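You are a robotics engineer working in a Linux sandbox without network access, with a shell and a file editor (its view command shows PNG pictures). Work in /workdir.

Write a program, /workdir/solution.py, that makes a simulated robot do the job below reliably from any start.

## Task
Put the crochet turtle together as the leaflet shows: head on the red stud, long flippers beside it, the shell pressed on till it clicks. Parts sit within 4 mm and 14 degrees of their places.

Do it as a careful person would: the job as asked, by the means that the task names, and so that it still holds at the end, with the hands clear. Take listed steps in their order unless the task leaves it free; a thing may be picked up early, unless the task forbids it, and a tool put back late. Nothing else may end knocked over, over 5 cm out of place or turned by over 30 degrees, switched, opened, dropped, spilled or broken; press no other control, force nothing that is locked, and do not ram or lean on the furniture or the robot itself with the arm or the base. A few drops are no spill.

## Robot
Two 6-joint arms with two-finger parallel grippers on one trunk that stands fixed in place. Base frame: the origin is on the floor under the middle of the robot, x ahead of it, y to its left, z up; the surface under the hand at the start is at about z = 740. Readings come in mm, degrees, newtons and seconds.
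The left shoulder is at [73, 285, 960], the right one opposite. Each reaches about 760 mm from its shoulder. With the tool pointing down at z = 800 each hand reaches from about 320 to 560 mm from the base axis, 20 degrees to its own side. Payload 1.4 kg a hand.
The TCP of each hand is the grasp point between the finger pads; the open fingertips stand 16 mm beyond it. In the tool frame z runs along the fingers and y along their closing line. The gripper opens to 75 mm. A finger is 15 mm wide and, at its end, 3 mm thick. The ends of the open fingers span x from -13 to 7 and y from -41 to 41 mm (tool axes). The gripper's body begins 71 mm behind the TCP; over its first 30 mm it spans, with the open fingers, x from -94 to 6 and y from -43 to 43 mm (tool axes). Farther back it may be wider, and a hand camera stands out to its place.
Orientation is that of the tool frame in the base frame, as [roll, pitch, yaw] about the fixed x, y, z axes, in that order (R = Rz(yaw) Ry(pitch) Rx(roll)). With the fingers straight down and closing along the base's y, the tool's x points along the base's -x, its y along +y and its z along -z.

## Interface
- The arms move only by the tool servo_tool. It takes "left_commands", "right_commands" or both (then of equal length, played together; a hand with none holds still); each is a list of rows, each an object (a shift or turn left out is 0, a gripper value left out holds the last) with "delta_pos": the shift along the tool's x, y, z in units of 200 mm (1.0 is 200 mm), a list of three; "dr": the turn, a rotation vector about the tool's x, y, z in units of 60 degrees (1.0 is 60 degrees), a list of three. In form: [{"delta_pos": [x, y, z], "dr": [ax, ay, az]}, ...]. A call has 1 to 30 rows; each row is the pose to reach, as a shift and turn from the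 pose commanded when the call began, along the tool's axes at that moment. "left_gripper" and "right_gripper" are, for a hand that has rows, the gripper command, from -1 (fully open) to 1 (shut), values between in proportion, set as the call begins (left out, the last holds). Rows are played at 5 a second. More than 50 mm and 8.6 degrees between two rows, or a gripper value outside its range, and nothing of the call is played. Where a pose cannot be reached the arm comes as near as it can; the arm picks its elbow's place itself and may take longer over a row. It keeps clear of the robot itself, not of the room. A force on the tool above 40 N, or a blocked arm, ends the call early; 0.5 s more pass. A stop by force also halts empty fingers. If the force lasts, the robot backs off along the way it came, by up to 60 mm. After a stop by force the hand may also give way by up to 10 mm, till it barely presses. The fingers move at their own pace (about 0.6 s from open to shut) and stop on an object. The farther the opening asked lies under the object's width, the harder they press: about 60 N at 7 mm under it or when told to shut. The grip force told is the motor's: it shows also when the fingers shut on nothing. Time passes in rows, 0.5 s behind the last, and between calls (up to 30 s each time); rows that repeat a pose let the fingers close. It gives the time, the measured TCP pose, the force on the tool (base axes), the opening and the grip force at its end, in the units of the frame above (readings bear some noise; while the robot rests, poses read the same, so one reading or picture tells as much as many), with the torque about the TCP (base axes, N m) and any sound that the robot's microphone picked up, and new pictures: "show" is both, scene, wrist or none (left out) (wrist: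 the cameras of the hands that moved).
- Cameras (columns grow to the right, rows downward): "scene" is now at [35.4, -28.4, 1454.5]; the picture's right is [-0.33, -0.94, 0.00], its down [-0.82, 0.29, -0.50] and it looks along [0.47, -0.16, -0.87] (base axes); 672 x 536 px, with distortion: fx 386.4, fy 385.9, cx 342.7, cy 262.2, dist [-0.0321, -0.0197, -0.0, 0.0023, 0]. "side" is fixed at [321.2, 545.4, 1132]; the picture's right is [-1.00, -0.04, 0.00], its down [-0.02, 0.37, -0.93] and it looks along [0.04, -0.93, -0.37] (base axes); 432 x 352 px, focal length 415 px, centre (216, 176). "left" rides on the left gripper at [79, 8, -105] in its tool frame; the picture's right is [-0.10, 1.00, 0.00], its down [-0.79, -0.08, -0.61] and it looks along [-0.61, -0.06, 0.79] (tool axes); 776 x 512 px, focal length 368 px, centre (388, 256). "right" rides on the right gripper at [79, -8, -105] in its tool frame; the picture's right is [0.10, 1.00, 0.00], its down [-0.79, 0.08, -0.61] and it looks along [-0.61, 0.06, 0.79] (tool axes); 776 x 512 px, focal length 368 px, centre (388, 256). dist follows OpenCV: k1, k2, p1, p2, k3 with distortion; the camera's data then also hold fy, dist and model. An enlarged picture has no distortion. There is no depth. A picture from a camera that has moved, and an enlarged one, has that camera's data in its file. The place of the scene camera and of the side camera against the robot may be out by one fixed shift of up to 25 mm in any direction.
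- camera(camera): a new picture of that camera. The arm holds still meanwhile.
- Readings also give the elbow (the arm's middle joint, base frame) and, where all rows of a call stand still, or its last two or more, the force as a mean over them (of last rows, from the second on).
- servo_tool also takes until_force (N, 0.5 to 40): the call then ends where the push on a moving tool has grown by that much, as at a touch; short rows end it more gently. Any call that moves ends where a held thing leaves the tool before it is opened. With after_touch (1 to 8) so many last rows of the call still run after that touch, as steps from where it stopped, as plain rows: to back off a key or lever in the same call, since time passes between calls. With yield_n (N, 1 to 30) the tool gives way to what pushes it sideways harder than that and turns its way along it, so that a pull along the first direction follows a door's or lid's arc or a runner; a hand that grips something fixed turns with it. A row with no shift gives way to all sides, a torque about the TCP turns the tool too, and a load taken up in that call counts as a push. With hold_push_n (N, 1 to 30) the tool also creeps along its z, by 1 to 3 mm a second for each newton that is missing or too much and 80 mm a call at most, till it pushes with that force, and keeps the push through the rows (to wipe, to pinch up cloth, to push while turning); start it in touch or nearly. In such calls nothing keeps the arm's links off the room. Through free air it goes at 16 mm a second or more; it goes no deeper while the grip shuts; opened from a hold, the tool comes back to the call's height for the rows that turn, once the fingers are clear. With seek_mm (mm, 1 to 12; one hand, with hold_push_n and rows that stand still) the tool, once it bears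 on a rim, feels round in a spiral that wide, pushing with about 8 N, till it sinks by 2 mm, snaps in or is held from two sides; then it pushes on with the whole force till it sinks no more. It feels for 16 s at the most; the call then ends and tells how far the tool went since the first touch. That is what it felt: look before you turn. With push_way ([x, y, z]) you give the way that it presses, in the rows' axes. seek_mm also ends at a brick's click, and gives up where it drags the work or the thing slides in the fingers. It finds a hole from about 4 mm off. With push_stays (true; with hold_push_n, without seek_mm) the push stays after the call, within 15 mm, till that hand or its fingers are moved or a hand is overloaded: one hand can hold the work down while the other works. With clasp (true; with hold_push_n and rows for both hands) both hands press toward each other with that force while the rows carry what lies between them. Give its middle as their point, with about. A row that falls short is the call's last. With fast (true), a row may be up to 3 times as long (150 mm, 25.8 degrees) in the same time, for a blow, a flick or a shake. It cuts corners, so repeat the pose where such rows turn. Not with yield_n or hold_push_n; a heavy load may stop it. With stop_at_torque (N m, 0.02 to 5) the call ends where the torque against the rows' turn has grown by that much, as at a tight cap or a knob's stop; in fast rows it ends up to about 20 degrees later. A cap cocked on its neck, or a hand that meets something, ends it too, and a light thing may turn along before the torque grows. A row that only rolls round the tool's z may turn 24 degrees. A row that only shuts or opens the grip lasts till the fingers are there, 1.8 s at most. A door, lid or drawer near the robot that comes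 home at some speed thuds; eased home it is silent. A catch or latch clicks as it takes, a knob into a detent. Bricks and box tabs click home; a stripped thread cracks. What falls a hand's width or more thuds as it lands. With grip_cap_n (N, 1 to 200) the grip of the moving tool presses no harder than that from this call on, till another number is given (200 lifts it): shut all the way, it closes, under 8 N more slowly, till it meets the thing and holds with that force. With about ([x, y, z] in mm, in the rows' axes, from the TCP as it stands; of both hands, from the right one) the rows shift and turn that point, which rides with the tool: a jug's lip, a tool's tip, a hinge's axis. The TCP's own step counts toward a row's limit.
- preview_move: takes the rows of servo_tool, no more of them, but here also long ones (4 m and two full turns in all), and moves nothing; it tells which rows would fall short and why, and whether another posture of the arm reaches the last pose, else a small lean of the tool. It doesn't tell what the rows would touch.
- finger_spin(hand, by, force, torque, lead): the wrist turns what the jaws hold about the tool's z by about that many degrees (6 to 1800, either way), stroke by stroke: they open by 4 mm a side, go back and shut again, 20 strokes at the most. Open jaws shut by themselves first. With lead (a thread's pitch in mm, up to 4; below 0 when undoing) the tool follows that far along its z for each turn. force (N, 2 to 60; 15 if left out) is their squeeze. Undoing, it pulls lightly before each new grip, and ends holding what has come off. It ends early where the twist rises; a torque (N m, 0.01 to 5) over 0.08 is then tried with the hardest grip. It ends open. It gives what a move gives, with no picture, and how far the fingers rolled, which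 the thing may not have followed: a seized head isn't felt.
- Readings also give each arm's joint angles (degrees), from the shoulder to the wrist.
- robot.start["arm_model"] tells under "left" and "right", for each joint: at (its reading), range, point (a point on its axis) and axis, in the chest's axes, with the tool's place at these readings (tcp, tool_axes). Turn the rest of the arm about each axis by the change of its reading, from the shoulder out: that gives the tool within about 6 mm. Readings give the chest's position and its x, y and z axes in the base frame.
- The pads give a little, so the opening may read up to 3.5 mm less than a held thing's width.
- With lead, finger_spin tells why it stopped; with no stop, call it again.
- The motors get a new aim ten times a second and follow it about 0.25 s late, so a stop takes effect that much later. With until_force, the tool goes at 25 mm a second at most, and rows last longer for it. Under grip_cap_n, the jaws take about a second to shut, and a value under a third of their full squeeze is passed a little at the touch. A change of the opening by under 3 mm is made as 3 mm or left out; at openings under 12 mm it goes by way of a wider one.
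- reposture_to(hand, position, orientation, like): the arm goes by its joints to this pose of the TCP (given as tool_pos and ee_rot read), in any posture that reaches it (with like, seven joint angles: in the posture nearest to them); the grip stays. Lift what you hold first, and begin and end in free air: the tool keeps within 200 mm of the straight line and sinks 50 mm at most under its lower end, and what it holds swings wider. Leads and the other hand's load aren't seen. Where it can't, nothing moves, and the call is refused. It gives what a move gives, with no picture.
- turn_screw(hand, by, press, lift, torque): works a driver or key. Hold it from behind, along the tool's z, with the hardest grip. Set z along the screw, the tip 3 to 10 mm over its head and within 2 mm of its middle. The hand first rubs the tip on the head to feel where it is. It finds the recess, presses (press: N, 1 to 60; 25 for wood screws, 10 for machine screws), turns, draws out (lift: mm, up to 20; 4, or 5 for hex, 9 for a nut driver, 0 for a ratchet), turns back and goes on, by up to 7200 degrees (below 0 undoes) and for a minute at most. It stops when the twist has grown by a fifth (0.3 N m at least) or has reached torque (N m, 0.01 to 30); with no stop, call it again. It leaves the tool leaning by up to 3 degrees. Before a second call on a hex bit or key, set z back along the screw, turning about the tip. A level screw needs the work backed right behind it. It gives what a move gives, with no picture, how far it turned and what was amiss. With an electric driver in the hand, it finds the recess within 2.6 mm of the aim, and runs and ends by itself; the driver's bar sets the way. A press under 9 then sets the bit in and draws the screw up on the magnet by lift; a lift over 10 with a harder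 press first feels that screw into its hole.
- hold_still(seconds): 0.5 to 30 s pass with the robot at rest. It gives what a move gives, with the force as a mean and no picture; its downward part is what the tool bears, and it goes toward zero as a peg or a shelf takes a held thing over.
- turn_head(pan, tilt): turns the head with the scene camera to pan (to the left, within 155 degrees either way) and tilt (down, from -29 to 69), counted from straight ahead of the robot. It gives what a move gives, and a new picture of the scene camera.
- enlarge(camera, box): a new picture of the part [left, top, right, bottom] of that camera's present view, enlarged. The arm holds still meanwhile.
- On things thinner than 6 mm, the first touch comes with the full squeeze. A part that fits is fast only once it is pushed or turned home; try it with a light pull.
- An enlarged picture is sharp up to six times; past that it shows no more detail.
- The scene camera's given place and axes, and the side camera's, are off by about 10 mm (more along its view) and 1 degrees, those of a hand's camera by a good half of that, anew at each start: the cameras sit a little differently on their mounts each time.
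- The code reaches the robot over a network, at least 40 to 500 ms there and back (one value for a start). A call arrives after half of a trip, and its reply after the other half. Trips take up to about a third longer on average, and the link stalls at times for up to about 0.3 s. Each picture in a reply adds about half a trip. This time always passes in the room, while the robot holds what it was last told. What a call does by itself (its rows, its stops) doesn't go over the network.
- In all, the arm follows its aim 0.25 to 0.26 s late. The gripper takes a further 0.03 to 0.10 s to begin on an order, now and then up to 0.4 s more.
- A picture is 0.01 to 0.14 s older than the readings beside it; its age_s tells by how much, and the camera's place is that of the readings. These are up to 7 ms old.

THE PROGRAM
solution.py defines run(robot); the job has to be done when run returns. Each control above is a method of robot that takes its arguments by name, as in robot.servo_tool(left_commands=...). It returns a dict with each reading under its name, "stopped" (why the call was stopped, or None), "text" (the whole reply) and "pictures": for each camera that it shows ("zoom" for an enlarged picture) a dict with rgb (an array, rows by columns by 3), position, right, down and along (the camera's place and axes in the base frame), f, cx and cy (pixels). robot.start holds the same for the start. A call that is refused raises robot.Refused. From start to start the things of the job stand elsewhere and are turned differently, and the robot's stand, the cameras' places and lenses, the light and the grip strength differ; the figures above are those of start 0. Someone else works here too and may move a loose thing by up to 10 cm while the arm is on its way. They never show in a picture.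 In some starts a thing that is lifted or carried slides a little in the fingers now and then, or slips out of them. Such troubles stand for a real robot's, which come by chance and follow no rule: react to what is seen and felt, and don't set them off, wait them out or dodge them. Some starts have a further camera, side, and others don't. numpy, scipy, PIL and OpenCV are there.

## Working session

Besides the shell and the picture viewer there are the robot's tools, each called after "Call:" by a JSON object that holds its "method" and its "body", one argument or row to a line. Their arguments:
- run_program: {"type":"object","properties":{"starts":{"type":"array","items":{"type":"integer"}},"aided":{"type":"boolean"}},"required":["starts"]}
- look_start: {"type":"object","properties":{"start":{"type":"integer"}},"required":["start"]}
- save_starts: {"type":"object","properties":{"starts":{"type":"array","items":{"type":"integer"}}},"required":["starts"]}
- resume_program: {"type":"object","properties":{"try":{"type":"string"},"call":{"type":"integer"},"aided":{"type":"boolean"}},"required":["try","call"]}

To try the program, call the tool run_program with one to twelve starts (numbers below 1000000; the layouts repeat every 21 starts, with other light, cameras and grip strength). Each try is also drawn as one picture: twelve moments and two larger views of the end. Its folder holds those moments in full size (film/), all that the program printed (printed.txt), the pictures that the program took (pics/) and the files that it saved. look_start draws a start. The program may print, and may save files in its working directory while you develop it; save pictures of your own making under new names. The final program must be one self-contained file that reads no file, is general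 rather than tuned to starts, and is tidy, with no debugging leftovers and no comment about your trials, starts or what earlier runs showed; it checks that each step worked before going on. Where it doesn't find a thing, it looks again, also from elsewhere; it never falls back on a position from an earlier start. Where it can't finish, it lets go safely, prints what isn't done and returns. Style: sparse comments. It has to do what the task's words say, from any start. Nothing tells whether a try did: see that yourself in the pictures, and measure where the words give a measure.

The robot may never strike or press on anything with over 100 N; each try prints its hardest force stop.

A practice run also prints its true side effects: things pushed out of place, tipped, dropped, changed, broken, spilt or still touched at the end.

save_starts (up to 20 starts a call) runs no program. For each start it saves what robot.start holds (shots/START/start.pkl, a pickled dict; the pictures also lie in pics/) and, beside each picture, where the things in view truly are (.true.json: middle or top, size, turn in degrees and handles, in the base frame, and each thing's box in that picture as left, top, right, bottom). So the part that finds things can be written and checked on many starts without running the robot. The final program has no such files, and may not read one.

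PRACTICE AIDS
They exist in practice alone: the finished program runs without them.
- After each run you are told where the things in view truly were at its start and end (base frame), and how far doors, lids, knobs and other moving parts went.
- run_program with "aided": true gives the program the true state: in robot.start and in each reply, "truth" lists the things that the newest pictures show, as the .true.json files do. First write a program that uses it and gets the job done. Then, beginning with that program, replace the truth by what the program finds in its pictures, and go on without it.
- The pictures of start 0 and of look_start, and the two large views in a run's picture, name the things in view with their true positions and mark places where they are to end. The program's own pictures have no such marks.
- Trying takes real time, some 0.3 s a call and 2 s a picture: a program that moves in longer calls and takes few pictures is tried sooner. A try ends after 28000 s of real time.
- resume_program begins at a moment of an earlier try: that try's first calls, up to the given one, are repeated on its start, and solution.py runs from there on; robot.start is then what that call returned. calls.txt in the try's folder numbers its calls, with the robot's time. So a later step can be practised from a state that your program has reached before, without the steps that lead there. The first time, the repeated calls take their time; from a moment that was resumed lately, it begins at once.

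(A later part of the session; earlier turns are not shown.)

Call:
{"method": "run_program", "body": {
  "starts": [66,54,60,49,51,41,42,48]
}}

```text
start 66: the program ran to its end; ended at 738 s after 509 calls; force stops 0; side effects: none; picture: runs/024_start66/film.png
truly, at the start (base frame, mm): turtle belly middle [421.0, -79.0, 757.0], turned -28.0 degrees; turtle head middle [262.0, -284.0, 758.0], turned 148.0 degrees; turtle tail middle [496.0, 88.0, 748.0], turned -152.0 degrees; long flipper middle [277.0, 176.0, 749.0], turned -143.0 degrees; short flipper middle [391.0, 72.0, 750.0], turned -84.0 degrees; long flipper middle [280.0, -176.0, 749.0], turned -132.0 degrees; short flipper middle [284.0, -37.0, 750.0], turned 25.0 degrees; turtle shell middle [481.0, -351.0, 770.0], turned 179.0 degrees; leaflet middle [678.0, -163.0, 873.0], turned -85.0 degrees; skein middle [365.0, 515.0, 753.0], turned -60.0 degrees
truly, at the end (base frame, mm): turtle belly middle [382.0, -137.0, 757.0], turned -37.0 degrees; turtle head middle [439.0, -180.0, 759.0], turned -36.0 degrees; turtle tail middle [328.0, -97.0, 748.0], turned 143.0 degrees; long flipper middle [381.0, -217.0, 749.0], turned -91.0 degrees; short flipper middle [317.0, -153.0, 750.0], turned -167.0 degrees; long flipper middle [458.0, -113.0, 749.0], turned 18.0 degrees; short flipper middle [379.0, -70.0, 750.0], turned 93.0 degrees; turtle shell middle [382.0, -137.0, 792.0], turned -152.0 degrees; skein middle [365.0, 515.0, 753.0], turned -60.0 degrees
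truly, parts that move: teal kit box right front ear turns from 90 (shut) to 0 (open) degrees: -0 at the start, -0 to -0 on the way, -0 at the end
1  1.1  5.5] z -0.0 tilt 1.1
[466]  register right 5 [-0.9  4.5] [ 0.3 -1.9] [ 0.1  0.2  0.6 -1.4  0.1 -3.5]
[468]  sight right shell 0.69 [-0.5  0.5 -0.8 -0.1  0.1  0.8] z -0.8 tilt 1.2
[471]  at grasp [-0.1 -0.2  0.4 -0.1 -0.1 -0. ] [-0.5, -0.1, 0.9]
[472]  gripped 27.0 [ 0.5 -0.2  2.1 -0.1 -0.2 -0. ]
[474]    load 0.65 [ 0.  -0.2  0.5  0.1 -0.2  0.2] 27.0
[474]  travel right 5 0 32
[477]    load 0.65 [ 0.2  0.1 -0.2  0.1 -0.4  0.1] 27.0
[477]   shell 0.77 belly [ 0.4 -0.1  0.5  0.1 -0.  -0.1] rel [-2.7  0.2 54.7 -0.3  0.2 66.7]
[481]    load 0.64 [ 0.1  0.   0.   0.1 -0.3 -0.1] 27.0
[481]   shell 0.79 belly [ 1.6 -0.9 -0.5 -0.  -0.1 -0.2] rel [-1.5  1.6 43.4  0.6 -1.  66.6]
[486]    load 0.66 [-0.1  0.   0.  -0.1  0.3  0.1] 27.0
[486]   shell 0.79 belly [-0.1 -0.3 -0.  -0.1  0.  -0. ] rel [-0.2 -1.6 41.2  0.2 -0.5 66.6]
[488]    load 0.63 [ 0.1  0.  -0.   0.1 -0.2 -0.1] 27.0
[488]   shell 0.76 belly [-0.3  0.2  0.2  0.  -0.  -0. ] rel [ 0.7  0.2 42.2  0.5 -0.9 66.5]
[490]    load 0.64 [ 0.   0.   0.   0.  -0.2 -0.1] 27.0
[490]   shell 0.76 belly [-0.6  0.5 -0.   0.  -0.   0.1] rel [ 0.8  0.3 41.5  0.7 -1.  66.5]
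[490]    step [ 0.9 -0.4 41.5] [-0.7 -0.3 -2.1] [-0.7, 0.8, 0.1]
[492]    load 0.66 [-0.   0.  -0.1  0.   0.1 -0.1] 27.0
[492]   shell 0.80 belly [-0.7 -0.  -0.1 -0.   0.   0.1] rel [ 0.6 -0.  39.2  0.6 -1.  66.4]
[492]    step [ 0.6 -0.6 39.2] [-0.8 -0.2 -2.5] [-2.0, -2.0, 0.0]
[494]    load 0.64 [-0.1 -0.   0.1 -0.1  0.2 -0.1] 27.0
[494]   shell 0.80 belly [-0.3  0.3  0.1 -0.  -0.   0.1] rel [ 0.3 -0.  36.6  0.5 -0.9 66.2]
[494]    step [ 0.3 -0.3 36.6] [-1.1 -0.3 -2.8] [-1.0, -0.6, -0.4]
[496]    load 0.65 [-0.1  0.   0.  -0.1  0.2  0. ] 27.0
[496]   shell 0.78 belly [-0.1  0.1 -0.   0.  -0.  -0. ] rel [-0.1 -0.7 33.2  0.2 -0.6 66.2]
[496]    step [-0.4 -0.7 33.2] [-1.   0.  -2.1] [-4.5, -2.3, 0.8]
[498]    load 0.63 [ 0.  -0.  -0.   0.  -0.1  0.1] 27.0
[498]   shell 0.79 belly [ 0.4  0.1  0.2 -0.  -0.   0. ] rel [-0.3 -0.5 29.7  0.1 -0.5 66.3]
[498]    step [-0.5 -0.3 29.7] [-1.   0.5 -1.6] [-1.6, -1.3, 0.0]
[499]   press [-0.  0. 27.] [-0.5, -0.5, 0.2] False
[500]   press [-0.1 -0.  23.7] [1.5, 0.2, 2.9] False
[501]   press [-0.4  0.  23. ] [0.3, -0.2, 4.0] False
[502]   press [-0.4  0.  22.6] [0.2, 0.7, 7.0] False
[503]   press [-0.3  0.1 22.2] [1.5, 0.0, 9.4] False
[504] HEARD snap
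[504]   press [-0.3  0.1 21.8] [2.2, 0.3, 9.8] True
[508]  closed 0.69 0.71 [-0.2 -0.6 23.  -0.4  0.8 71.4]
[508]  travel right 1 0 31
The turtle is finished.

start 54: the program ran to its end; ended at 720 s after 395 calls; force stops 0; side effects: none; picture: runs/024_start54/film.png
truly, at the start (base frame, mm): turtle belly middle [412.0, -49.0, 757.0], turned -71.0 degrees; turtle head middle [249.0, -235.0, 758.0], turned 37.0 degrees; turtle tail middle [463.0, 189.0, 748.0], turned -8.0 degrees; long flipper middle [379.0, 231.0, 749.0], turned -83.0 degrees; short flipper middle [492.0, 95.0, 750.0], turned 142.0 degrees; long flipper middle [351.0, -262.0, 749.0], turned -73.0 degrees; short flipper middle [275.0, 66.0, 750.0], turned 172.0 degrees; turtle shell middle [481.0, -290.0, 770.0], turned 106.0 degrees; leaflet middle [689.0, -80.0, 873.0], turned -90.0 degrees; leaflet middle [689.0, 380.0, 873.0], turned -90.0 degrees; skein middle [365.0, 565.0, 753.0], turned -60.0 degrees; skein middle [445.0, 565.0, 753.0], turned -20.0 degrees
truly, at the end (base frame, mm): turtle belly middle [386.0, -25.0, 757.0], turned -81.0 degrees; turtle head middle [397.0, -96.0, 759.0], turned -82.0 degrees; turtle tail middle [376.0, 41.0, 748.0], turned 99.0 degrees; long flipper middle [330.0, -82.0, 749.0], turned -135.0 degrees; short flipper middle [430.0, 25.0, 750.0], turned 49.0 degrees; long flipper middle [457.0, -61.0, 749.0], turned -26.0 degrees; short flipper middle [329.0, 9.0, 750.0], turned 148.0 degrees; turtle shell middle [386.0, -25.0, 792.0], turned 146.0 degrees
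truly, parts that move: teal kit box right side turns from 90 (shut) to 0 (open) degrees: 0 at the start, 0 to 0 on the way, 0 at the end; teal kit box right front ear turns from 90 (shut) to 0 (open) degrees: -0 at the start, -0 to -0 on the way, -0 at the end; teal kit box right back ear turns from 90 (shut) to 0 (open) degrees: 0 at the start, 0 to 0 on the way, 0 at the end
  0.5 -0.3 -0.2  0.2  0. ]
[358]  inspect ('short', 130) 0.65 0.78 [ 0.4  0.6 -0.7 -0.6 -0.7 -0.3]
[358]  inspect ('short', -130) 0.65 0.76 [ 0.5  0.  -1.5  1.3 -1.2  0. ]
[358]  inspect ('tail', 180) 0.65 0.81 [ 0.3  0.6 -0.6 -0.1 -0.1 -0.1]
[358]  travel right 1 0 24
[360]  sight right shell 0.56 [ 0.9 -3.7 -0.6 -0.2  0.8  9.6] z -0.6 tilt 0.8
[360]  register right 4 [-0.9  3.7] [ 2.8 -0.9] [-0.1  0.3  0.8  0.2 -1.8  0.3]
[362]  sight right shell 0.7 [ 0.2 -0.5 -0.1  0.1  0.1 -0.3] z -0.7 tilt 0.8
[366]  at grasp [-0.  -0.1  0.4 -0.1 -0.5 -0. ] [-0.7, 0.1, 0.6]
[367]  gripped 26.2 [ 0.1 -0.   0.5 -0.2 -0.4  0.1]
[369]    load 0.64 [-1.1  0.1 -0.3 -0.   0.1  0.1] 26.2
[369]  travel right 5 0 23
[372]    load 0.63 [ 0.1  0.   0.   0.  -0.2  0.1] 26.2
[372]   shell 0.72 belly [ 0.1  0.7  0.5  0.   0.  -0.1] rel [  1.2  -2.7  53.6  -0.7  -0.1 120.7]
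[375]    load 0.64 [-0.   0.   0.   0.   0.   0.1] 26.2
[375]   shell 0.63 belly [-0.2  0.1 -0.2  0.1  0.1  0. ] rel [ -0.4  -0.1  43.1   0.2  -0.5 120.9]
[377]    load 0.63 [-0.  0. -0.  0.  0.  0.] 26.2
[377]   shell 0.68 belly [ 0.4  0.3 -0.2 -0.1 -0.  -0. ] rel [ -0.7   0.5  41.7   0.3  -0.5 121. ]
[377]    step [ 0.4  0.5 41.7] [-0.7 -0.1 -1.2] [-0.5, -0.8, -1.1]
[379]    load 0.62 [ 0.   0.   0.   0.1 -0.1  0. ] 26.2
[379]   shell 0.68 belly [ 0.1 -0.2  0.3  0.1  0.1 -0. ] rel [ -0.4  -0.3  38.1   0.3  -0.5 121. ]
[379]    step [-0.4  0.  38.1] [-0.2 -0.1 -0.7] [-0.2, 0.2, 0.8]
[381]    load 0.6 [-0.  0. -0. -0.  0. -0.] 26.2
[381]   shell 0.67 belly [-0.1  0.  -0.1  0.1 -0.  -0. ] rel [ -0.8   0.5  36.5   0.4  -0.5 121. ]
[381]    step [ 0.3  0.6 36.5] [-0.4 -0.6 -1.8] [-0.7, -0.6, 0.1]
[383]    load 0.62 [ 0.  -0.  -0.   0.  -0.   0.1] 26.2
[383]   shell 0.66 belly [-0.2 -0.2 -0.3 -0.   0.  -0. ] rel [ -0.5  -0.2  33.2   0.3  -0.5 121.1]
[383]    step [-0.2  0.2 33.2] [-0.  -1.1 -1. ] [-0.2, -0.1, 0.5]
[385]    load 0.6 [-0.  -0.   0.  -0.   0.1  0.1] 26.2
[385]   shell 0.71 belly [ 0.4  0.3  0.1 -0.  -0.  -0. ] rel [ -0.4  -0.2  30.1   0.1  -0.4 121.2]
[385]    step [-0.2  0.1 30.1] [-0.3 -0.9 -0.8] [0.5, -0.7, 0.8]
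[386]   press [-0.2  0.1 26.6] [-0.6, 0.6, 0.4] False
[387]   press [ 0.4 -0.7 24.3] [0.2, 0.8, 1.8] False
[388]   press [-0.2 -0.3 23.2] [3.3, 2.8, 4.0] False
[389]   press [-0.3 -0.3 22.9] [3.5, 3.2, 7.2] False
[390] HEARD snap
[390]   press [-0.7 -0.5 22.5] [3.3, 2.4, 7.1] True
[394]  closed 0.64 0.72 [  0.5  -1.1  23.7  -0.4   0.1 126.3]
[394]  travel right 1 0 32
The turtle is finished.

start 60: the program ran to its end; ended at 656 s after 420 calls; force stops 0; side effects: none; picture: runs/024_start60/film.png
truly, at the start (base frame, mm): turtle belly middle [324.0, -238.0, 757.0], turned -10.0 degrees; turtle head middle [336.0, -372.0, 758.0], turned 35.0 degrees; turtle tail middle [424.0, -108.0, 748.0], turned -81.0 degrees; long flipper middle [376.0, 8.0, 749.0], turned -86.0 degrees; short flipper middle [570.0, 37.0, 750.0], turned 27.0 degrees; long flipper middle [535.0, -300.0, 749.0], turned 75.0 degrees; short flipper middle [510.0, -123.0, 750.0], turned 148.0 degrees; turtle shell middle [491.0, -431.0, 770.0], turned 177.0 degrees; leaflet middle [741.0, -287.0, 873.0], turned -91.0 degrees
truly, at the end (base frame, mm): turtle belly middle [392.0, -168.0, 757.0], turned 126.0 degrees; turtle head middle [349.0, -111.0, 759.0], turned 127.0 degrees; turtle tail middle [432.0, -222.0, 748.0], turned -54.0 degrees; long flipper middle [312.0, -168.0, 749.0], turned 180.0 degrees; short flipper middle [459.0, -172.0, 750.0], turned -4.0 degrees; long flipper middle [416.0, -91.0, 749.0], turned 72.0 degrees; short flipper middle [375.0, -233.0, 750.0], turned -104.0 degrees; turtle shell middle [392.0, -168.0, 792.0], turned -143.0 degrees; skein middle [415.0, 415.0, 753.0], turned -60.0 degrees; skein middle [495.0, 415.0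, 753.0], turned -20.0 degrees; teal kit box right front ear middle [354.0, 510.0, 741.0], turned to -0.0 degrees (shut 90.0, open 0.0)
truly, parts that move: teal kit box right front ear turns from 90 (shut) to 0 (open) degrees: -0 at the start, -0 to -0 on the way, -0 at the end; teal kit box right side turns from 90 (shut) to 0 (open) degrees: 0 at the start, 0 to 0 on the way, 0 at the end
1  0. ]
[387]    load 0.66 [-0.1  0.4  0.3 -0.  -0.3  0. ] 26.2
[387]  travel right 3 0 33
[390]    load 0.63 [ 0.4  0.  -0.2  0.1 -0.7 -0. ] 26.2
[390]   shell 0.74 belly [-0.3 -0.1  0.3  0.   0.  -0. ] rel [  0.9  -0.   54.7   0.4  -0.3 -87.3]
[395]    load 0.61 [-0.1  0.1 -0.   0.2  0.1 -0. ] 26.2
[395]   shell 0.81 belly [ 0.1  0.3 -0.1 -0.  -0.   0. ] rel [  0.1   0.5  41.2  -0.8  -0.1 -87.2]
[397]    load 0.63 [ 0.   0.  -0.   0.  -0.1 -0.1] 26.2
[397]   shell 0.78 belly [ 0.4  0.3 -0.   0.1 -0.  -0. ] rel [ -0.2  -1.   40.1  -1.1  -0.3 -87.3]
[397]    step [ 1.   0.3 40.1] [-0.3 -0.3 -1.7] [1.0, -0.2, 0.6]
[399]    load 0.62 [-0.   0.   0.   0.   0.1 -0.2] 26.2
[399]   shell 0.80 belly [ 0.2 -0.3  0.1 -0.1  0.  -0. ] rel [  0.5   1.2  38.5  -0.7  -0.1 -87.4]
[399]    step [-1.2 -0.5 38.5] [ 0.5 -0.2 -0.6] [0.8, -0.6, -0.8]
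[401]    load 0.63 [ 0.  0.  0. -0. -0.  0.] 26.2
[401]   shell 0.78 belly [-0.1  0.1  0.1  0.  -0.   0.1] rel [  0.6   1.3  38.1  -0.7  -0.1 -87.4]
[401]    step [-1.3 -0.5 38.1] [ 1.7  0.4 -0.7] [-0.9, -0.9, 0.1]
[403]    load 0.63 [ 0.  -0.   0.   0.  -0.1  0.1] 26.2
[403]   shell 0.77 belly [-0.2  0.2 -0.1  0.  -0.  -0.1] rel [  0.1  -0.7  37.7  -0.9  -0.3 -87.3]
[403]    step [ 0.6  0.4 37.7] [ 1.3  0.4 -0.8] [-1.7, -1.0, 0.1]
[405]    load 0.65 [ 0.   0.  -0.   0.   0.  -0.1] 26.2
[405]   shell 0.77 belly [-0.  -0.3 -0.2  0.  -0.  -0. ] rel [ -0.1  -2.2  35.8  -1.1  -0.4 -87.4]
[405]    step [ 2.   1.1 35.8] [-0.8 -0.7 -1.5] [1.3, 0.1, 0.1]
[407]    load 0.6 [-0.   0.   0.  -0.   0.  -0.1] 26.2
[407]   shell 0.79 belly [ 0.3  0.4  0.3 -0.  -0.   0.1] rel [  0.5   0.5  32.3  -0.9  -0.2 -87.5]
[407]    step [-0.6 -0.1 32.3] [ 0.  -0.7  1.2] [1.0, 0.4, 0.1]
[409]    load 0.62 [-0.   0.   0.  -0.   0.   0.1] 26.2
[409]   shell 0.80 belly [-0.9 -0.9  0.5 -0.1  0.  -0.1] rel [  0.5   0.5  31.3  -1.   -0.2 -87.4]
[409]    step [-0.6 -0.1 31.3] [-0.5 -0.4 -1. ] [4.9, 1.9, 0.0]
[411]    load 0.58 [-0.  -0.   0.  -0.  -0.  -0.1] 26.2
[411]   shell 0.79 belly [ 0.5  0.9 -0.6  0.1 -0.   0. ] rel [  0.5   0.4  29.   -1.   -0.2 -87.5]
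[411]    step [-0.5 -0.  29. ] [ 0.9 -0.3 -0.8] [-1.1, 0.0, 0.0]
[412]   press [-0.1  0.4 25.9] [0.3, -0.2, 0.0] False
[413]   press [ 0.2  0.4 24. ] [-0.1, -0.3, 1.0] False
[414]   press [ 0.1 -0.  23.1] [0.4, 0.6, 4.0] False
[415] HEARD snap
[415]   press [ 0.  -0.1 22.2] [-0.1, -1.0, 6.7] True
[419]  closed 0.60 0.80 [  0.3   0.8  23.    0.4   0.6 -93.2]
[419]  travel right 1 0 32
The turtle is finished.

start 49: the program ran to its end; ended at 610 s after 426 calls; force stops 0; side effects: none; picture: runs/024_start49/film.png
truly, at the start (base frame, mm): turtle belly middle [533.0, -202.0, 757.0], turned -88.0 degrees; turtle head middle [366.0, -393.0, 758.0], turned -66.0 degrees; turtle tail middle [593.0, -86.0, 748.0], turned -165.0 degrees; long flipper middle [550.0, 29.0, 749.0], turned 95.0 degrees; short flipper middle [489.0, -36.0, 750.0], turned 85.0 degrees; long flipper middle [387.0, -241.0, 749.0], turned 65.0 degrees; short flipper middle [366.0, -93.0, 750.0], turned 10.0 degrees; turtle shell middle [596.0, -429.0, 770.0], turned -63.0 degrees
truly, at the end (base frame, mm): turtle belly middle [379.0, -43.0, 757.0], turned 95.0 degrees; turtle head middle [374.0, 28.0, 759.0], turned 95.0 degrees; turtle tail middle [386.0, -110.0, 748.0], turned -83.0 degrees; long flipper middle [440.0, 9.0, 749.0], turned 40.0 degrees; short flipper middle [435.0, -81.0, 750.0], turned -33.0 degrees; long flipper middle [311.0, -1.0, 749.0], turned 149.0 degrees; short flipper middle [332.0, -91.0, 750.0], turned -135.0 degrees; turtle shell middle [379.0, -43.0, 792.0], turned -4.0 degrees; skein middle [465.0, 415.0, 753.0], turned -60.0 degrees
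truly, parts that move: teal kit box right front ear turns from 90 (shut) to 0 (open) degrees: -0 at the start, -0 to -0 on the way, -0 at the end; teal kit box right side turns from 90 (shut) to 0 (open) degrees: 0 at the start, 0 to 0 on the way, 0 at the end; teal kit box right back ear turns from 90 (shut) to 0 (open) degrees: 0 at the start, 0 to 0 on the way, 0 at the end; teal kit box right lid wing turns from 90 (shut) to 0 (open) degrees: 0 at the start, 0 to 0 on the way, 0 at the end
0.2]
[391]  inspect ('long', -54) 0.65 0.74 [-1.   0.1 -0.  -0.1 -0.2 -1.4]
[391]  inspect ('short', 130) 0.65 0.80 [ 0.3 -0.3 -0.9 -0.1  0.7 -0.6]
[391]  inspect ('short', -130) 0.65 0.75 [ 0.6 -0.  -1.4 -1.1 -1.1  1.6]
[391]  inspect ('tail', 180) 0.65 0.78 [-0.5  0.6 -1.7 -0.5 -0.7  0.5]
[391]  travel right 1 0 15
[393]  sight right shell 0.67 [ 1.3 -1.2 -0.1 -0.1  1.2 -7.1] z -0.1 tilt 1.2
[393]  register right 2 [-1.3  1.2] [3.3 1.2] [-0.1 -0.1  0.9 -1.9 -0.2  0.9]
[395]  sight right shell 0.72 [ 0.1 -0.  -0.3  0.1 -0.  -0.2] z -0.4 tilt 1.2
[397]  at grasp [-0.4  0.3  0.1 -0.1 -0.1  0.5] [0.7, 0.2, 0.4]
[398]  gripped 26.2 [-0.1 -0.1  0.4 -0.  -0.   0.5]
[400]    load 0.66 [-0.2  0.2  0.1 -0.2 -0.   0.1] 26.2
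[400]  travel right 3 0 23
[403]    load 0.62 [ 0.4 -0.1 -0.2 -0.1 -0.9 -0. ] 26.2
[403]   shell 0.75 belly [ 0.2 -0.4  0.6 -0.  -0.2 -0. ] rel [ -0.1  -0.4  55.7  -0.3  -0.5 -35.4]
[407]    load 0.61 [ 0.   0.   0.  -0.  -0.  -0.1] 26.2
[407]   shell 0.80 belly [-0.6  0.4 -0.5  0.   0.1 -0. ] rel [  0.6   0.5  42.5  -0.3  -0.2 -35.1]
[409]    load 0.61 [ 0.  -0.  -0.   0.  -0.  -0.1] 26.2
[409]   shell 0.77 belly [-0.6 -0.1 -0.2  0.1  0.  -0. ] rel [  0.8  -0.1  39.9  -0.4  -0.4 -35. ]
[409]    step [ 0.1  0.7 39.9] [-0.2 -0.1  0. ] [0.5, -0.2, 0.0]
[411]    load 0.61 [-0.   0.   0.   0.   0.1 -0.2] 26.2
[411]   shell 0.77 belly [ 0.1 -0.2  0.2 -0.  -0.  -0. ] rel [  0.5   0.4  36.5  -0.4  -0.3 -35.1]
[411]    step [-0.3  0.4 36.5] [-0.2 -0.6  0.4] [0.0, -0.1, 0.6]
[413]    load 0.59 [ 0.  -0.   0.   0.  -0.1 -0.1] 26.2
[413]   shell 0.77 belly [-0.  -0.  -0.2  0.  -0.  -0. ] rel [  0.2   0.9  33.8  -0.4  -0.4 -35.2]
[413]    step [-0.9 -0.  33.8] [ 0.7 -0.6  0.5] [0.0, 0.3, 0.2]
[415]    load 0.59 [-0.   0.  -0.  -0.   0.1 -0. ] 26.2
[415]   shell 0.77 belly [-0.4 -0.2  0.1  0.  -0.  -0.1] rel [  0.4   0.4  31.6  -0.4  -0.3 -35.1]
[415]    step [-0.3  0.2 31.6] [ 0.7 -0.5 -0.2] [-0.9, -1.1, 0.7]
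[417]    load 0.59 [-0.  0.  0.  0.  0. -0.] 26.2
[417]   shell 0.78 belly [-0.1 -0.1 -0.1  0.   0.  -0.1] rel [  0.6  -0.   27.5  -0.3  -0.3 -35.1]
[417]    step [ 0.1  0.5 27.5] [ 0.5 -0.9  1.3] [-0.3, 0.2, 0.3]
[418]   press [ 0.1  0.6 24.2] [-0.1, -0.5, -0.5] False
[419]   press [-0.   0.7 23.1] [1.3, 1.1, 3.9] False
[420]   press [-0.1  0.6 22.6] [2.8, 2.0, 7.7] False
[421] HEARD snap
[421]   press [-0.2  0.3 21.5] [2.4, 2.2, 7.4] True
[425]  closed 0.64 0.70 [ -0.3   0.8  23.    0.2   0.6 -29.1]
[425]  travel right 1 0 30
The turtle is finished.

start 51: the program ran to its end; ended at 821 s after 499 calls; force stops 0; side effects: none; picture: runs/024_start51/film.png
truly, at the start (base frame, mm): turtle belly middle [501.0, -103.0, 757.0], turned -123.0 degrees; turtle head middle [322.0, -242.0, 758.0], turned -91.0 degrees; turtle tail middle [403.0, -252.0, 748.0], turned 174.0 degrees; long flipper middle [400.0, 49.0, 749.0], turned 169.0 degrees; short flipper middle [537.0, 45.0, 750.0], turned 88.0 degrees; long flipper middle [356.0, -358.0, 749.0], turned 77.0 degrees; short flipper middle [316.0, -63.0, 750.0], turned 0.0 degrees; turtle shell middle [533.0, -343.0, 770.0], turned -101.0 degrees
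truly, at the end (base frame, mm): turtle belly middle [378.0, 56.0, 757.0], turned 77.0 degrees; turtle head middle [395.0, 126.0, 759.0], turned 75.0 degrees; turtle tail middle [363.0, -10.0, 748.0], turned -102.0 degrees; long flipper middle [452.0, 87.0, 749.0], turned 23.0 degrees; short flipper middle [418.0, 2.0, 750.0], turned -52.0 degrees; long flipper middle [326.0, 117.0, 749.0], turned 129.0 degrees; short flipper middle [318.0, 26.0, 750.0], turned -155.0 degrees; turtle shell middle [378.0, 56.0, 792.0], turned 169.0 degrees; skein middle [415.0, 465.0, 753.0], turned -60.0 degrees; skein middle [495.0, 465.0, 753.0], turned -20.0 degrees
truly, parts that move: teal kit box right front ear turns from 90 (shut) to 0 (open) degrees: -0 at the start, -0 to -0 on the way, -0 at the end; teal kit box right side turns from 90 (shut) to 0 (open) degrees: 0 at the start, 0 to 0 on the way, 0 at the end; teal kit box right back ear turns from 90 (shut) to 0 (open) degrees: 0 at the start, 0 to 0 on the way, 0 at the end; teal kit box wall top turns from 90 (shut) to 0 (open) degrees: -0 at the start, -0 to -0 on the way, -0 at the end

[462]  at grasp [ 0.7  0.7  2.5  0.2 -0.2 -0.1] [0.9, -0.2, -0.4]
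[463]  gripped 26.4 [ 1.   0.9  2.3  0.2 -0.2 -0.2]
[465]    load 0.59 [-0.8  0.5  0.1  0.2 -0.3  0. ] 26.4
[465]  travel right 1 0 16
[469]    load 0.68 [ 0.1  0.3 -0.2  0.5 -0.3 -0.1] 26.4
[469]   shell 0.73 belly [1.  1.5 0.2 0.  0.  0.2] rel [  -2.9   -2.7   53.6   -0.9   -0.2 -165.7]
[474]    load 0.66 [-0.  -0.  -0.  -0.1 -0.  -0.1] 26.4
[474]   shell 0.80 belly [ 0.2  0.2 -0.1 -0.  -0.1  0. ] rel [  -0.1    0.3   42.3   -0.2   -0.6 -165.6]
[476]    load 0.66 [ 0.  -0.  -0.  -0.   0.1 -0.3] 26.4
[476]   shell 0.78 belly [-0.1 -0.  -0.1  0.   0.   0. ] rel [   1.6   -0.3   42.2    0.2   -0.9 -166. ]
[476]    step [ 0.7  1.4 42.2] [-0.5 -1.1 -2.7] [0.9, -0.7, 0.1]
[478]    load 0.63 [-0.  -0.   0.  -0.  -0.  -0.1] 26.4
[478]   shell 0.77 belly [ 0.1 -0.2  0.3  0.  -0.1 -0. ] rel [  -0.8    1.4   36.6   -0.2   -0.5 -166. ]
[478]    step [-1.5 -0.6 36.6] [ 0.3 -0.8 -0.1] [1.5, 1.8, -0.1]
[480]    load 0.64 [ 0.  0. -0.  0.  0.  0.] 26.4
[480]   shell 0.79 belly [-1.  -0.7 -0.  -0.   0.1 -0.1] rel [  -0.1    1.    37.2   -0.    -0.6 -166. ]
[480]    step [-0.9  0.1 37.2] [ 0.9  0.2 -1.2] [-1.7, -1.8, -0.1]
[482]    load 0.65 [-0.   0.  -0.   0.  -0.   0.1] 26.4
[482]   shell 0.79 belly [ 0.  -0.2 -0.4  0.  -0.  -0.1] rel [   0.8    0.4   36.9    0.2   -0.8 -165.9]
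[482]    step [-0.1  0.8 36.9] [ 0.9 -0.4 -3.4] [-0.9, -3.3, -0.8]
[484]    load 0.68 [ 0.  -0.  -0.   0.  -0.  -0.1] 26.4
[484]   shell 0.78 belly [ 0.1  0.   0.1 -0.  -0.   0. ] rel [   2.    -0.4   35.9    0.4   -1.2 -166. ]
[484]    step [ 1.   1.8 35.9] [ 0.2 -2.2 -5.3] [0.6, 0.0, 0.2]
[486]    load 0.65 [ 0.  -0.   0.1 -0.1  0.   0.1] 26.4
[486]   shell 0.79 belly [-0.3 -0.3  0.3 -0.  -0.   0. ] rel [  -0.3    0.7   31.     0.    -0.8 -165.9]
[486]    step [-0.7 -0.2 31. ] [ 0.3 -1.9 -1.2] [1.1, 1.1, 0.4]
[488]    load 0.65 [ 0.   0.  -0.   0.1  0.  -0. ] 26.4
[488]   shell 0.80 belly [-0.2 -0.1 -0.1  0.   0.   0. ] rel [  -0.3    0.6   29.9    0.1   -0.9 -165.9]
[488]    step [-0.7 -0.2 29.9] [ 0.9 -1.6 -2.8] [1.7, 1.5, -0.2]
[489]   press [-0.1 -0.  27.2] [-1.7, -0.6, 0.4] False
[490]   press [-0.1 -0.1 24. ] [-2.3, -0.7, 0.1] False
[491]   press [-0.   0.3 22.9] [1.2, 1.2, 2.9] False
[492]   press [-0.2  0.7 22.1] [0.8, 1.6, 4.3] False
[493] HEARD snap
[493]   press [-0.6  0.4 21.7] [2.0, 1.1, 5.4] True
[497]  closed 0.62 0.57 [  -0.9    1.1   23.3    1.5    0.7 -158.4]
[497]  travel right 1 0 33
The turtle is finished.

start 41: the program ran to its end; ended at 651 s after 451 calls; force stops 0; side effects: none; picture: runs/024_start41/film.png
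truly, at the start (base frame, mm): turtle belly middle [472.0, -140.0, 757.0], turned 25.0 degrees; turtle head middle [335.0, -232.0, 758.0], turned 95.0 degrees; turtle tail middle [479.0, 128.0, 748.0], turned 159.0 degrees; long flipper middle [326.0, 166.0, 749.0], turned 108.0 degrees; short flipper middle [414.0, 26.0, 750.0], turned 87.0 degrees; long flipper middle [292.0, -357.0, 749.0], turned -69.0 degrees; short flipper middle [320.0, -99.0, 750.0], turned -161.0 degrees; turtle shell middle [480.0, -355.0, 770.0], turned -51.0 degrees; skein middle [365.0, 415.0, 753.0], turned -60.0 degrees; skein middle [445.0, 415.0, 753.0], turned -20.0 degrees; leaflet middle [689.0, 230.0, 873.0], turned -90.0 degrees; skein middle [525.0, 415.0, 753.0], turned 20.0 degrees; teal kit box right front ear middle [304.0, 510.0, 741.0], turned to -0.0 degrees (shut 90.0, open 0.0); leaflet middle [689.0, -230.0, 873.0], turned -90.0 degrees
truly, at the end (base frame, mm): turtle belly middle [371.0, -102.0, 757.0], turned 153.0 degrees; turtle head middle [307.0, -69.0, 759.0], turned 153.0 degrees; turtle tail middle [431.0, -132.0, 748.0], turned -27.0 degrees; long flipper middle [359.0, -23.0, 749.0], turned 99.0 degrees; short flipper middle [433.0, -76.0, 750.0], turned 22.0 degrees; long flipper middle [300.0, -138.0, 749.0], turned -153.0 degrees; short flipper middle [386.0, -167.0, 750.0], turned -77.0 degrees; turtle shell middle [371.0, -102.0, 792.0], turned -20.0 degrees; skein middle [365.0, 415.0, 753.0], turned -60.0 degrees; skein middle [445.0, 415.0, 753.0], turned -20.0 degrees; teal kit box right front ear middle [304.0, 510.0, 741.0], turned to -0.0 degrees (shut 90.0, open 0.0); skein middle [525.0, 415.0, 753.0], turned 20.0 degrees
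truly, parts that move: teal kit box right front ear turns from 90 (shut) to 0 (open) degrees: -0 at the start, -0 to -0 on the way, -0 at the end; teal kit box right side turns from 90 (shut) to 0 (open) degrees: 0 at the start, 0 to 0 on the way, 0 at the end; teal kit box right back ear turns from 90 (shut) to 0 (open) degrees: 0 at the start, 0 to 0 on the way, 0 at the end; teal kit box right lid wing turns from 90 (shut) to 0 (open) degrees: 0 at the start, 0 to 0 on the way, 0 at the end
-0.5 -0.9  1.3 -0.3 -0.2]
[415]  inspect ('short', 130) 0.65 0.80 [ 0.3  0.  -0.2 -2.1 -0.5  0.1]
[415]  inspect ('short', -130) 0.65 0.80 [ 0.2 -0.3 -0.4 -0.5 -0.6 -0.1]
[415]  inspect ('tail', 180) 0.65 0.61 [-0.4 -0.1 -0.1 -0.1  0.3 -0.4]
[415]  travel right 1 0 20
[417]  sight right shell 0.59 [ 3.5 -0.1 -0.1 -0.3  1.1 -0.6] z -0.1 tilt 1.2
[417]  register right 4 [-3.6  0.1] [ 2.3 -1.2] [ 0.   0.3  0.2 -1.8 -0.6 -1. ]
[419]  sight right shell 0.66 [-0.1 -0.6 -0.4 -0.   0.2 -0.6] z -0.5 tilt 1.3
[422]  at grasp [-0.5  0.1 -0.8 -0.  -0.1 -0.2] [0.5, 0.2, 1.0]
[423]  gripped 26.6 [ 0.7  0.4  2.2 -0.   0.  -0.1]
[425]    load 0.62 [-0.4  0.5 -0.2  0.  -0.2  0.1] 26.6
[425]  travel right 3 0 30
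[428]    load 0.6 [ 0.4  0.  -0.2  0.2 -0.9  0.4] 26.6
[428]   shell 0.80 belly [-0.3  0.4  0.1  0.1  0.  -0.1] rel [  -0.7    0.6   55.7   -0.6   -0.5 -122.7]
[432]    load 0.61 [ 0.   0.1  0.1  0.  -0.1  0.4] 26.6
[432]   shell 0.79 belly [-0.2  0.3 -0.5 -0.1 -0.   0.1] rel [   0.5   -0.3   42.    -0.6   -0.3 -122.2]
[434]    load 0.58 [ 0.   0.  -0.   0.1  0.   0.1] 26.6
[434]   shell 0.78 belly [ 0.1 -0.1  0.1  0.  -0.   0. ] rel [   0.6   -0.2   39.7   -0.7   -0.4 -122.1]
[434]    step [-0.3  0.3 39.7] [ 0.4 -0.3 -0.6] [0.1, 0.2, -0.2]
[436]    load 0.61 [-0.  -0.   0.  -0.  -0.   0.2] 26.6
[436]   shell 0.77 belly [-0.   0.  -0.1  0.   0.  -0. ] rel [   0.2   -0.8   37.5   -0.7   -0.4 -121.9]
[436]    step [ 0.3  0.7 37.5] [ 0.1 -1.  -1.1] [0.3, 0.0, -0.3]
[438]    load 0.61 [-0.   0.  -0.   0.  -0.   0.1] 26.6
[438]   shell 0.78 belly [-0.5  0.3  0.  -0.  -0.  -0.1] rel [   0.4   -0.5   34.7   -0.8   -0.5 -121.8]
[438]    step [ 0.   0.6 34.7] [-0.1 -1.1 -1.1] [-0.4, 0.0, 0.4]
[440]    load 0.58 [-0. -0.  0.  0.  0.  0.] 26.6
[440]   shell 0.76 belly [-0.2  0.2 -0.   0.1  0.  -0. ] rel [   0.6    0.2   31.8   -0.7   -0.5 -121.8]
[440]    step [-0.5  0.1 31.8] [ 0.2 -1.  -1. ] [-0.3, -1.0, 0.7]
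[442]    load 0.55 [ 0.   0.  -0.  -0.1 -0.   0.1] 26.6
[442]   shell 0.75 belly [-0.1 -0.  -0.  -0.1  0.  -0.1] rel [   0.6    0.2   28.6   -0.7   -0.3 -121.7]
[442]    step [-0.5  0.  28.6] [ 0.7 -1.  -0.5] [-0.6, -0.9, 0.0]
[443]   press [ 0.6  0.4 25.7] [0.4, -1.0, 0.2] False
[444]   press [ 0.5  0.2 23.5] [1.3, 1.2, 2.1] False
[445]   press [ 0.5  0.2 22.7] [0.9, 0.2, 4.6] False
[446] HEARD snap
[446]   press [ 0.3  0.6 21.6] [-0.8, 0.8, 6.7] True
[450]  closed 0.65 0.69 [   0.5    0.7   22.8    0.7    0.5 -127.5]
[450]  travel right 1 0 30
The turtle is finished.

start 42: the program ran to its end; ended at 557 s after 422 calls; force stops 0; side effects: none; picture: runs/024_start42/film.png
truly, at the start (base frame, mm): turtle belly middle [493.0, -253.0, 757.0], turned 90.0 degrees; turtle head middle [359.0, -263.0, 758.0], turned -155.0 degrees; turtle tail middle [456.0, -30.0, 748.0], turned -171.0 degrees; long flipper middle [350.0, 76.0, 749.0], turned 91.0 degrees; short flipper middle [419.0, -106.0, 750.0], turned 22.0 degrees; long flipper middle [333.0, -392.0, 749.0], turned -114.0 degrees; short flipper middle [317.0, -88.0, 750.0], turned 46.0 degrees; turtle shell middle [546.0, -454.0, 770.0], turned 151.0 degrees
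truly, at the end (base frame, mm): turtle belly middle [396.0, 36.0, 757.0], turned 78.0 degrees; turtle head middle [409.0, 106.0, 759.0], turned 79.0 degrees; turtle tail middle [382.0, -31.0, 748.0], turned -101.0 degrees; long flipper middle [342.0, 95.0, 749.0], turned 133.0 degrees; short flipper middle [437.0, -16.0, 750.0], turned -51.0 degrees; long flipper middle [469.0, 69.0, 749.0], turned 25.0 degrees; short flipper middle [337.0, 4.0, 750.0], turned -151.0 degrees; turtle shell middle [396.0, 36.0, 792.0], turned 0.0 degrees; skein middle [415.0, 415.0, 753.0], turned -60.0 degrees; skein middle [495.0, 415.0, 753.0], turned -20.0 degrees; teal kit box right front ear middle [354.0, 510.0, 741.0], turned to -0.0 degrees (shut 90.0, open 0.0)
truly, parts that move: teal kit box right front ear turns from 90 (shut) to 0 (open) degrees: -0 at the start, -0 to -0 on the way, -0 at the end; teal kit box right side turns from 90 (shut) to 0 (open) degrees: 0 at the start, 0 to 0 on the way, 0 at the end; teal kit box right back ear turns from 90 (shut) to 0 (open) degrees: 0 at the start, 0 to 0 on the way, 0 at the end; teal kit box right lid wing turns from 90 (shut) to 0 (open) degrees: 0 at the start, 0 to 0 on the way, 0 at the end; teal kit box inner wall turns from 90 (shut) to 0 (open) degrees: -0 at the start, -0 to -0 on the way, -0 at the end
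382]  inspect ('long', -54) 0.66 0.70 [ 0.3  0.2 -0.2  0.3 -0.3  0.5]
[382]  inspect ('short', 130) 0.66 0.80 [ 0.  -0.2 -0.8 -0.4 -0.7 -0.8]
[382]  inspect ('short', -130) 0.66 0.78 [ 0.   0.3 -0.7  0.3 -0.6  0.1]
[382]  inspect ('tail', 180) 0.66 0.75 [ 0.7  0.  -1.   0.   0.2 -0. ]
[382]  travel right 1 0 4
[385]  sight right shell 0.59 [-1.2 -3.6  0.1 -0.8  0.2  6.8] z 0.1 tilt 0.9
[385]  register right 4 [1.2 3.6] [1.1 0.9] [-0.1  0.4  0.3 -1.   0.8  0.4]
[387]  sight right shell 0.72 [ 0.1 -0.1 -0.7 -0.4  0.   0. ] z -0.5 tilt 1.2
[390]  at grasp [ 0.4 -0.4  1.   0.1 -0.1 -0. ] [-5.0, 1.1, -0.1]
[391]  gripped 26.6 [ 0.3 -1.2  1.1  0.4  0.1 -0.1]
[393]    load 0.68 [ 0.9  2.   0.   0.3 -0.1 -0. ] 26.6
[393]  travel right 1 0 17
[397]    load 0.64 [ 0.1  0.2  0.   0.5 -0.1 -0.1] 26.6
[397]   shell 0.79 belly [ 0.3 -0.3  0.8 -0.1 -0.   0. ] rel [  0.1  -1.3  57.3   0.2   0.8 132. ]
[402]    load 0.65 [ 0.  -0.   0.  -0.1 -0.1  0.1] 26.6
[402]   shell 0.81 belly [ 0.   0.4 -0.7  0.1 -0.1 -0. ] rel [ -0.6   0.4  41.6  -0.1   0.5 131.7]
[404]    load 0.65 [ 0.   0.  -0.   0.1  0.   0. ] 26.6
[404]   shell 0.82 belly [-0.1 -0.   0.1 -0.   0.  -0. ] rel [  0.1  -0.1  40.6  -0.3   0.7 131.8]
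[404]    step [ 0.5  0.  40.6] [-0.3  0.1 -1.9] [1.6, -0.3, -0.6]
[406]    load 0.61 [ 0.   0.1 -0.   0.1  0.   0.1] 26.6
[406]   shell 0.79 belly [-0.   0.  -0.2  0.   0.1 -0. ] rel [  0.8   0.   38.9  -0.4   0.9 131.9]
[406]    step [ 0.5  0.8 38.9] [-0.7 -0.7 -2.9] [0.7, -0.2, -0.2]
[408]    load 0.65 [ 0.  -0.1  0.1 -0.3 -0.1  0.2] 26.6
[408]   shell 0.81 belly [-0.4 -0.1  0.3  0.   0.   0. ] rel [ -0.3   1.1  33.7  -0.4   0.4 132. ]
[408]    step [-0.9 -0.  33.7] [-0.1 -0.2 -0.7] [0.3, 1.7, 0.9]
[410]    load 0.64 [ 0.   0.  -0.  -0.1 -0.   0.1] 26.6
[410]   shell 0.79 belly [ 0.1  0.2 -0.2  0.  -0.  -0.1] rel [ -0.1   1.   32.5  -0.4   0.4 132.1]
[410]    step [-0.7  0.1 32.5] [ 0.7 -0.5 -2.2] [-2.1, -1.0, 0.5]
[412]    load 0.63 [ 0.  -0.   0.  -0.  -0.   0.2] 26.6
[412]   shell 0.81 belly [-0.1 -0.4 -0.3 -0.  -0.   0. ] rel [  0.7   0.5  30.4  -0.5   0.4 132.3]
[412]    step [-0.1  0.8 30.4] [ 0.5 -1.1 -2.5] [-0.4, 0.0, 1.1]
[413]   press [-0.  -0.1 27.2] [1.1, -0.2, 1.3] False
[414]   press [ 0.1  0.  24.5] [-2.9, -1.5, 0.8] False
[415]   press [ 0.2  0.6 24. ] [2.5, 1.1, 3.7] False
[416] HEARD snap
[416]   press [-0.4  0.9 22.4] [1.0, 0.6, 4.5] True
[420]  closed 0.69 0.75 [  0.6   1.1  23.2  -0.2  -1.  131.4]
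[420]  travel right 1 0 31
The turtle is finished.

start 48: the program ran to its end; ended at 586 s after 382 calls; force stops 0; side effects: none; picture: runs/024_start48/film.png
truly, at the start (base frame, mm): turtle belly middle [503.0, 196.0, 757.0], turned -175.0 degrees; turtle head middle [261.0, -279.0, 758.0], turned 8.0 degrees; turtle tail middle [395.0, 0.0, 748.0], turned -97.0 degrees; long flipper middle [252.0, 140.0, 749.0], turned 33.0 degrees; short flipper middle [464.0, 69.0, 750.0], turned -114.0 degrees; long flipper middle [370.0, -205.0, 749.0], turned -177.0 degrees; short flipper middle [283.0, -12.0, 750.0], turned 113.0 degrees; turtle shell middle [459.0, -354.0, 770.0], turned -78.0 degrees; skein middle [365.0, 515.0, 753.0], turned -60.0 degrees; skein middle [445.0, 515.0, 753.0], turned -20.0 degrees; leaflet middle [689.0, 330.0, 873.0], turned -90.0 degrees; skein middle [525.0, 515.0, 753.0], turned 20.0 degrees; teal kit box right front ear middle [303.0, 610.0, 741.0], turned to -0.0 degrees (shut 90.0, open 0.0); teal kit box right side middle [398.0, 610.0, 741.0], turned to 0.0 degrees (shut 90.0, open 0.0)
truly, at the end (base frame, mm): turtle belly middle [381.0, 160.0, 757.0], turned 47.0 degrees; turtle head middle [430.0, 212.0, 759.0], turned 46.0 degrees; turtle tail middle [334.0, 110.0, 748.0], turned -133.0 degrees; long flipper middle [366.0, 239.0, 749.0], turned 101.0 degrees; short flipper middle [389.0, 94.0, 750.0], turned -83.0 degrees; long flipper middle [460.0, 151.0, 749.0], turned -6.0 degrees; short flipper middle [314.0, 164.0, 750.0], turned 177.0 degrees; turtle shell middle [381.0, 160.0, 792.0], turned -158.0 degrees; skein middle [365.0, 515.0, 753.0], turned -60.0 degrees
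truly, parts that move: teal kit box right front ear turns from 90 (shut) to 0 (open) degrees: -0 at the start, -0 to -0 on the way, -0 at the end; teal kit box right side turns from 90 (shut) to 0 (open) degrees: 0 at the start, 0 to 0 on the way, 0 at the end; teal kit box right back ear turns from 90 (shut) to 0 (open) degrees: 0 at the start, 0 to 0 on the way, 0 at the end; teal kit box right lid wing turns from 90 (shut) to 0 (open) degrees: 0 at the start, 0 to 0 on the way, 0 at the end
-0.2 -0.8  0.3 -0.5  0.1  0.1] z 1.3 tilt 1.0
[350]  at grasp [ 0.3 -0.  -0.8  0.1 -0.  -0.1] [-0.5, 1.1, 0.1]
[351]  gripped 26.4 [ 0.3  0.6  1.1 -0.2 -0.1 -0.1]
[353]    load 0.64 [-0.2  0.4 -0.6  0.1 -0.   0.2] 26.4
[353]  travel left 3 0 35
[356]    load 0.67 [ 0.1  0.1 -0.   0.3 -0.3 -0.1] 26.4
[356]   shell 0.87 belly [ 1.4 -0.1  0.1 -0.   0.   0.2] rel [  -1.9    0.8   54.5    0.1   -0.4 -126.6]
[359]    load 0.62 [ 0.  -0.   0.   0.  -0.1 -0.2] 26.4
[359]   shell 0.86 belly [-0.2  0.4 -0.2  0.1 -0.  -0. ] rel [  -0.1    0.1   43.9   -0.2   -1.4 -127.5]
[361]    load 0.62 [-0.  -0.   0.  -0.1  0.1 -0.2] 26.4
[361]   shell 0.87 belly [ 0.3  0.1 -0.  -0.  -0.   0. ] rel [  -0.2    0.8   41.2   -0.3   -1.2 -127.8]
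[361]    step [-0.5  0.2 41.2] [ 0.2 -0.5  0. ] [-3.2, -0.4, 1.4]
[363]    load 0.65 [ 0.   0.  -0.   0.1 -0.  -0.1] 26.4
[363]   shell 0.85 belly [-0.5 -0.1  0.2  0.1 -0.  -0. ] rel [   1.     0.5   38.    -0.3   -1.2 -127.9]
[363]    step [ 0.6  0.9 38. ] [-0.2 -1.   0.2] [0.2, -0.6, 0.3]
[365]    load 0.64 [ 0.  -0.   0.   0.1 -0.  -0.2] 26.4
[365]   shell 0.82 belly [-0.9 -0.3 -0.  -0.   0.  -0.1] rel [   1.1    0.2   37.3   -0.3   -1.4 -128. ]
[365]    step [ 0.9  0.7 37.3] [-0.6 -1.   0.4] [1.1, -0.9, 0.0]
[367]    load 0.65 [-0.   0.  -0.  -0.   0.  -0.1] 26.4
[367]   shell 0.86 belly [-0.2 -0.3  0.1 -0.  -0.  -0. ] rel [   0.6    1.5   36.    -0.2   -1.2 -128. ]
[367]    step [-0.5  1.3 36. ] [-0.2 -1.8  1.1] [0.9, -0.6, 0.2]
[369]    load 0.64 [ 0.   0.   0.   0.  -0.1 -0.3] 26.4
[369]   shell 0.85 belly [-0.4  0.2 -0.1  0.1  0.  -0. ] rel [   0.     1.2   35.9   -0.3   -1.3 -128.3]
[369]    step [-0.6  0.7 35.9] [ 0.8 -2.4  0.8] [0.7, 0.4, 0.3]
[371]    load 0.63 [-0.  -0.  -0.  -0.   0.1 -0.2] 26.4
[371]   shell 0.87 belly [ 0.4 -0.2  0.1 -0.1 -0.   0. ] rel [  -0.4    0.5   33.3   -0.2   -1.1 -128.5]
[371]    step [-0.5 -0.1 33.3] [ 0.8 -2.4  0.5] [-1.4, -0.7, 0.6]
[373]    load 0.64 [-0.  -0.   0.  -0.1  0.   0.1] 26.4
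[373]   shell 0.83 belly [ 0.  -0.1 -0.2  0.  -0.   0. ] rel [  -0.3    0.1   30.7   -0.3   -1.  -128.5]
[373]    step [-0.1 -0.3 30.7] [ 0.7 -2.   0.5] [-1.5, 1.3, -0.2]
[374]   press [ 0.4 -0.4 27.9] [0.2, 0.4, 0.7] False
[375]   press [ 0.2 -0.3 23.9] [0.7, -0.6, 1.8] False
[376]   press [ 0.2 -0.1 23.4] [1.4, -0.7, 4.4] False
[377] HEARD snap
[377]   press [-0.   0.4 22.3] [2.5, -0.8, 6.3] True
[381]  closed 0.63 0.77 [  -0.2    0.3   23.     0.     0.5 -127.1]
[381]  travel left 1 0 32
The turtle is finished.
```

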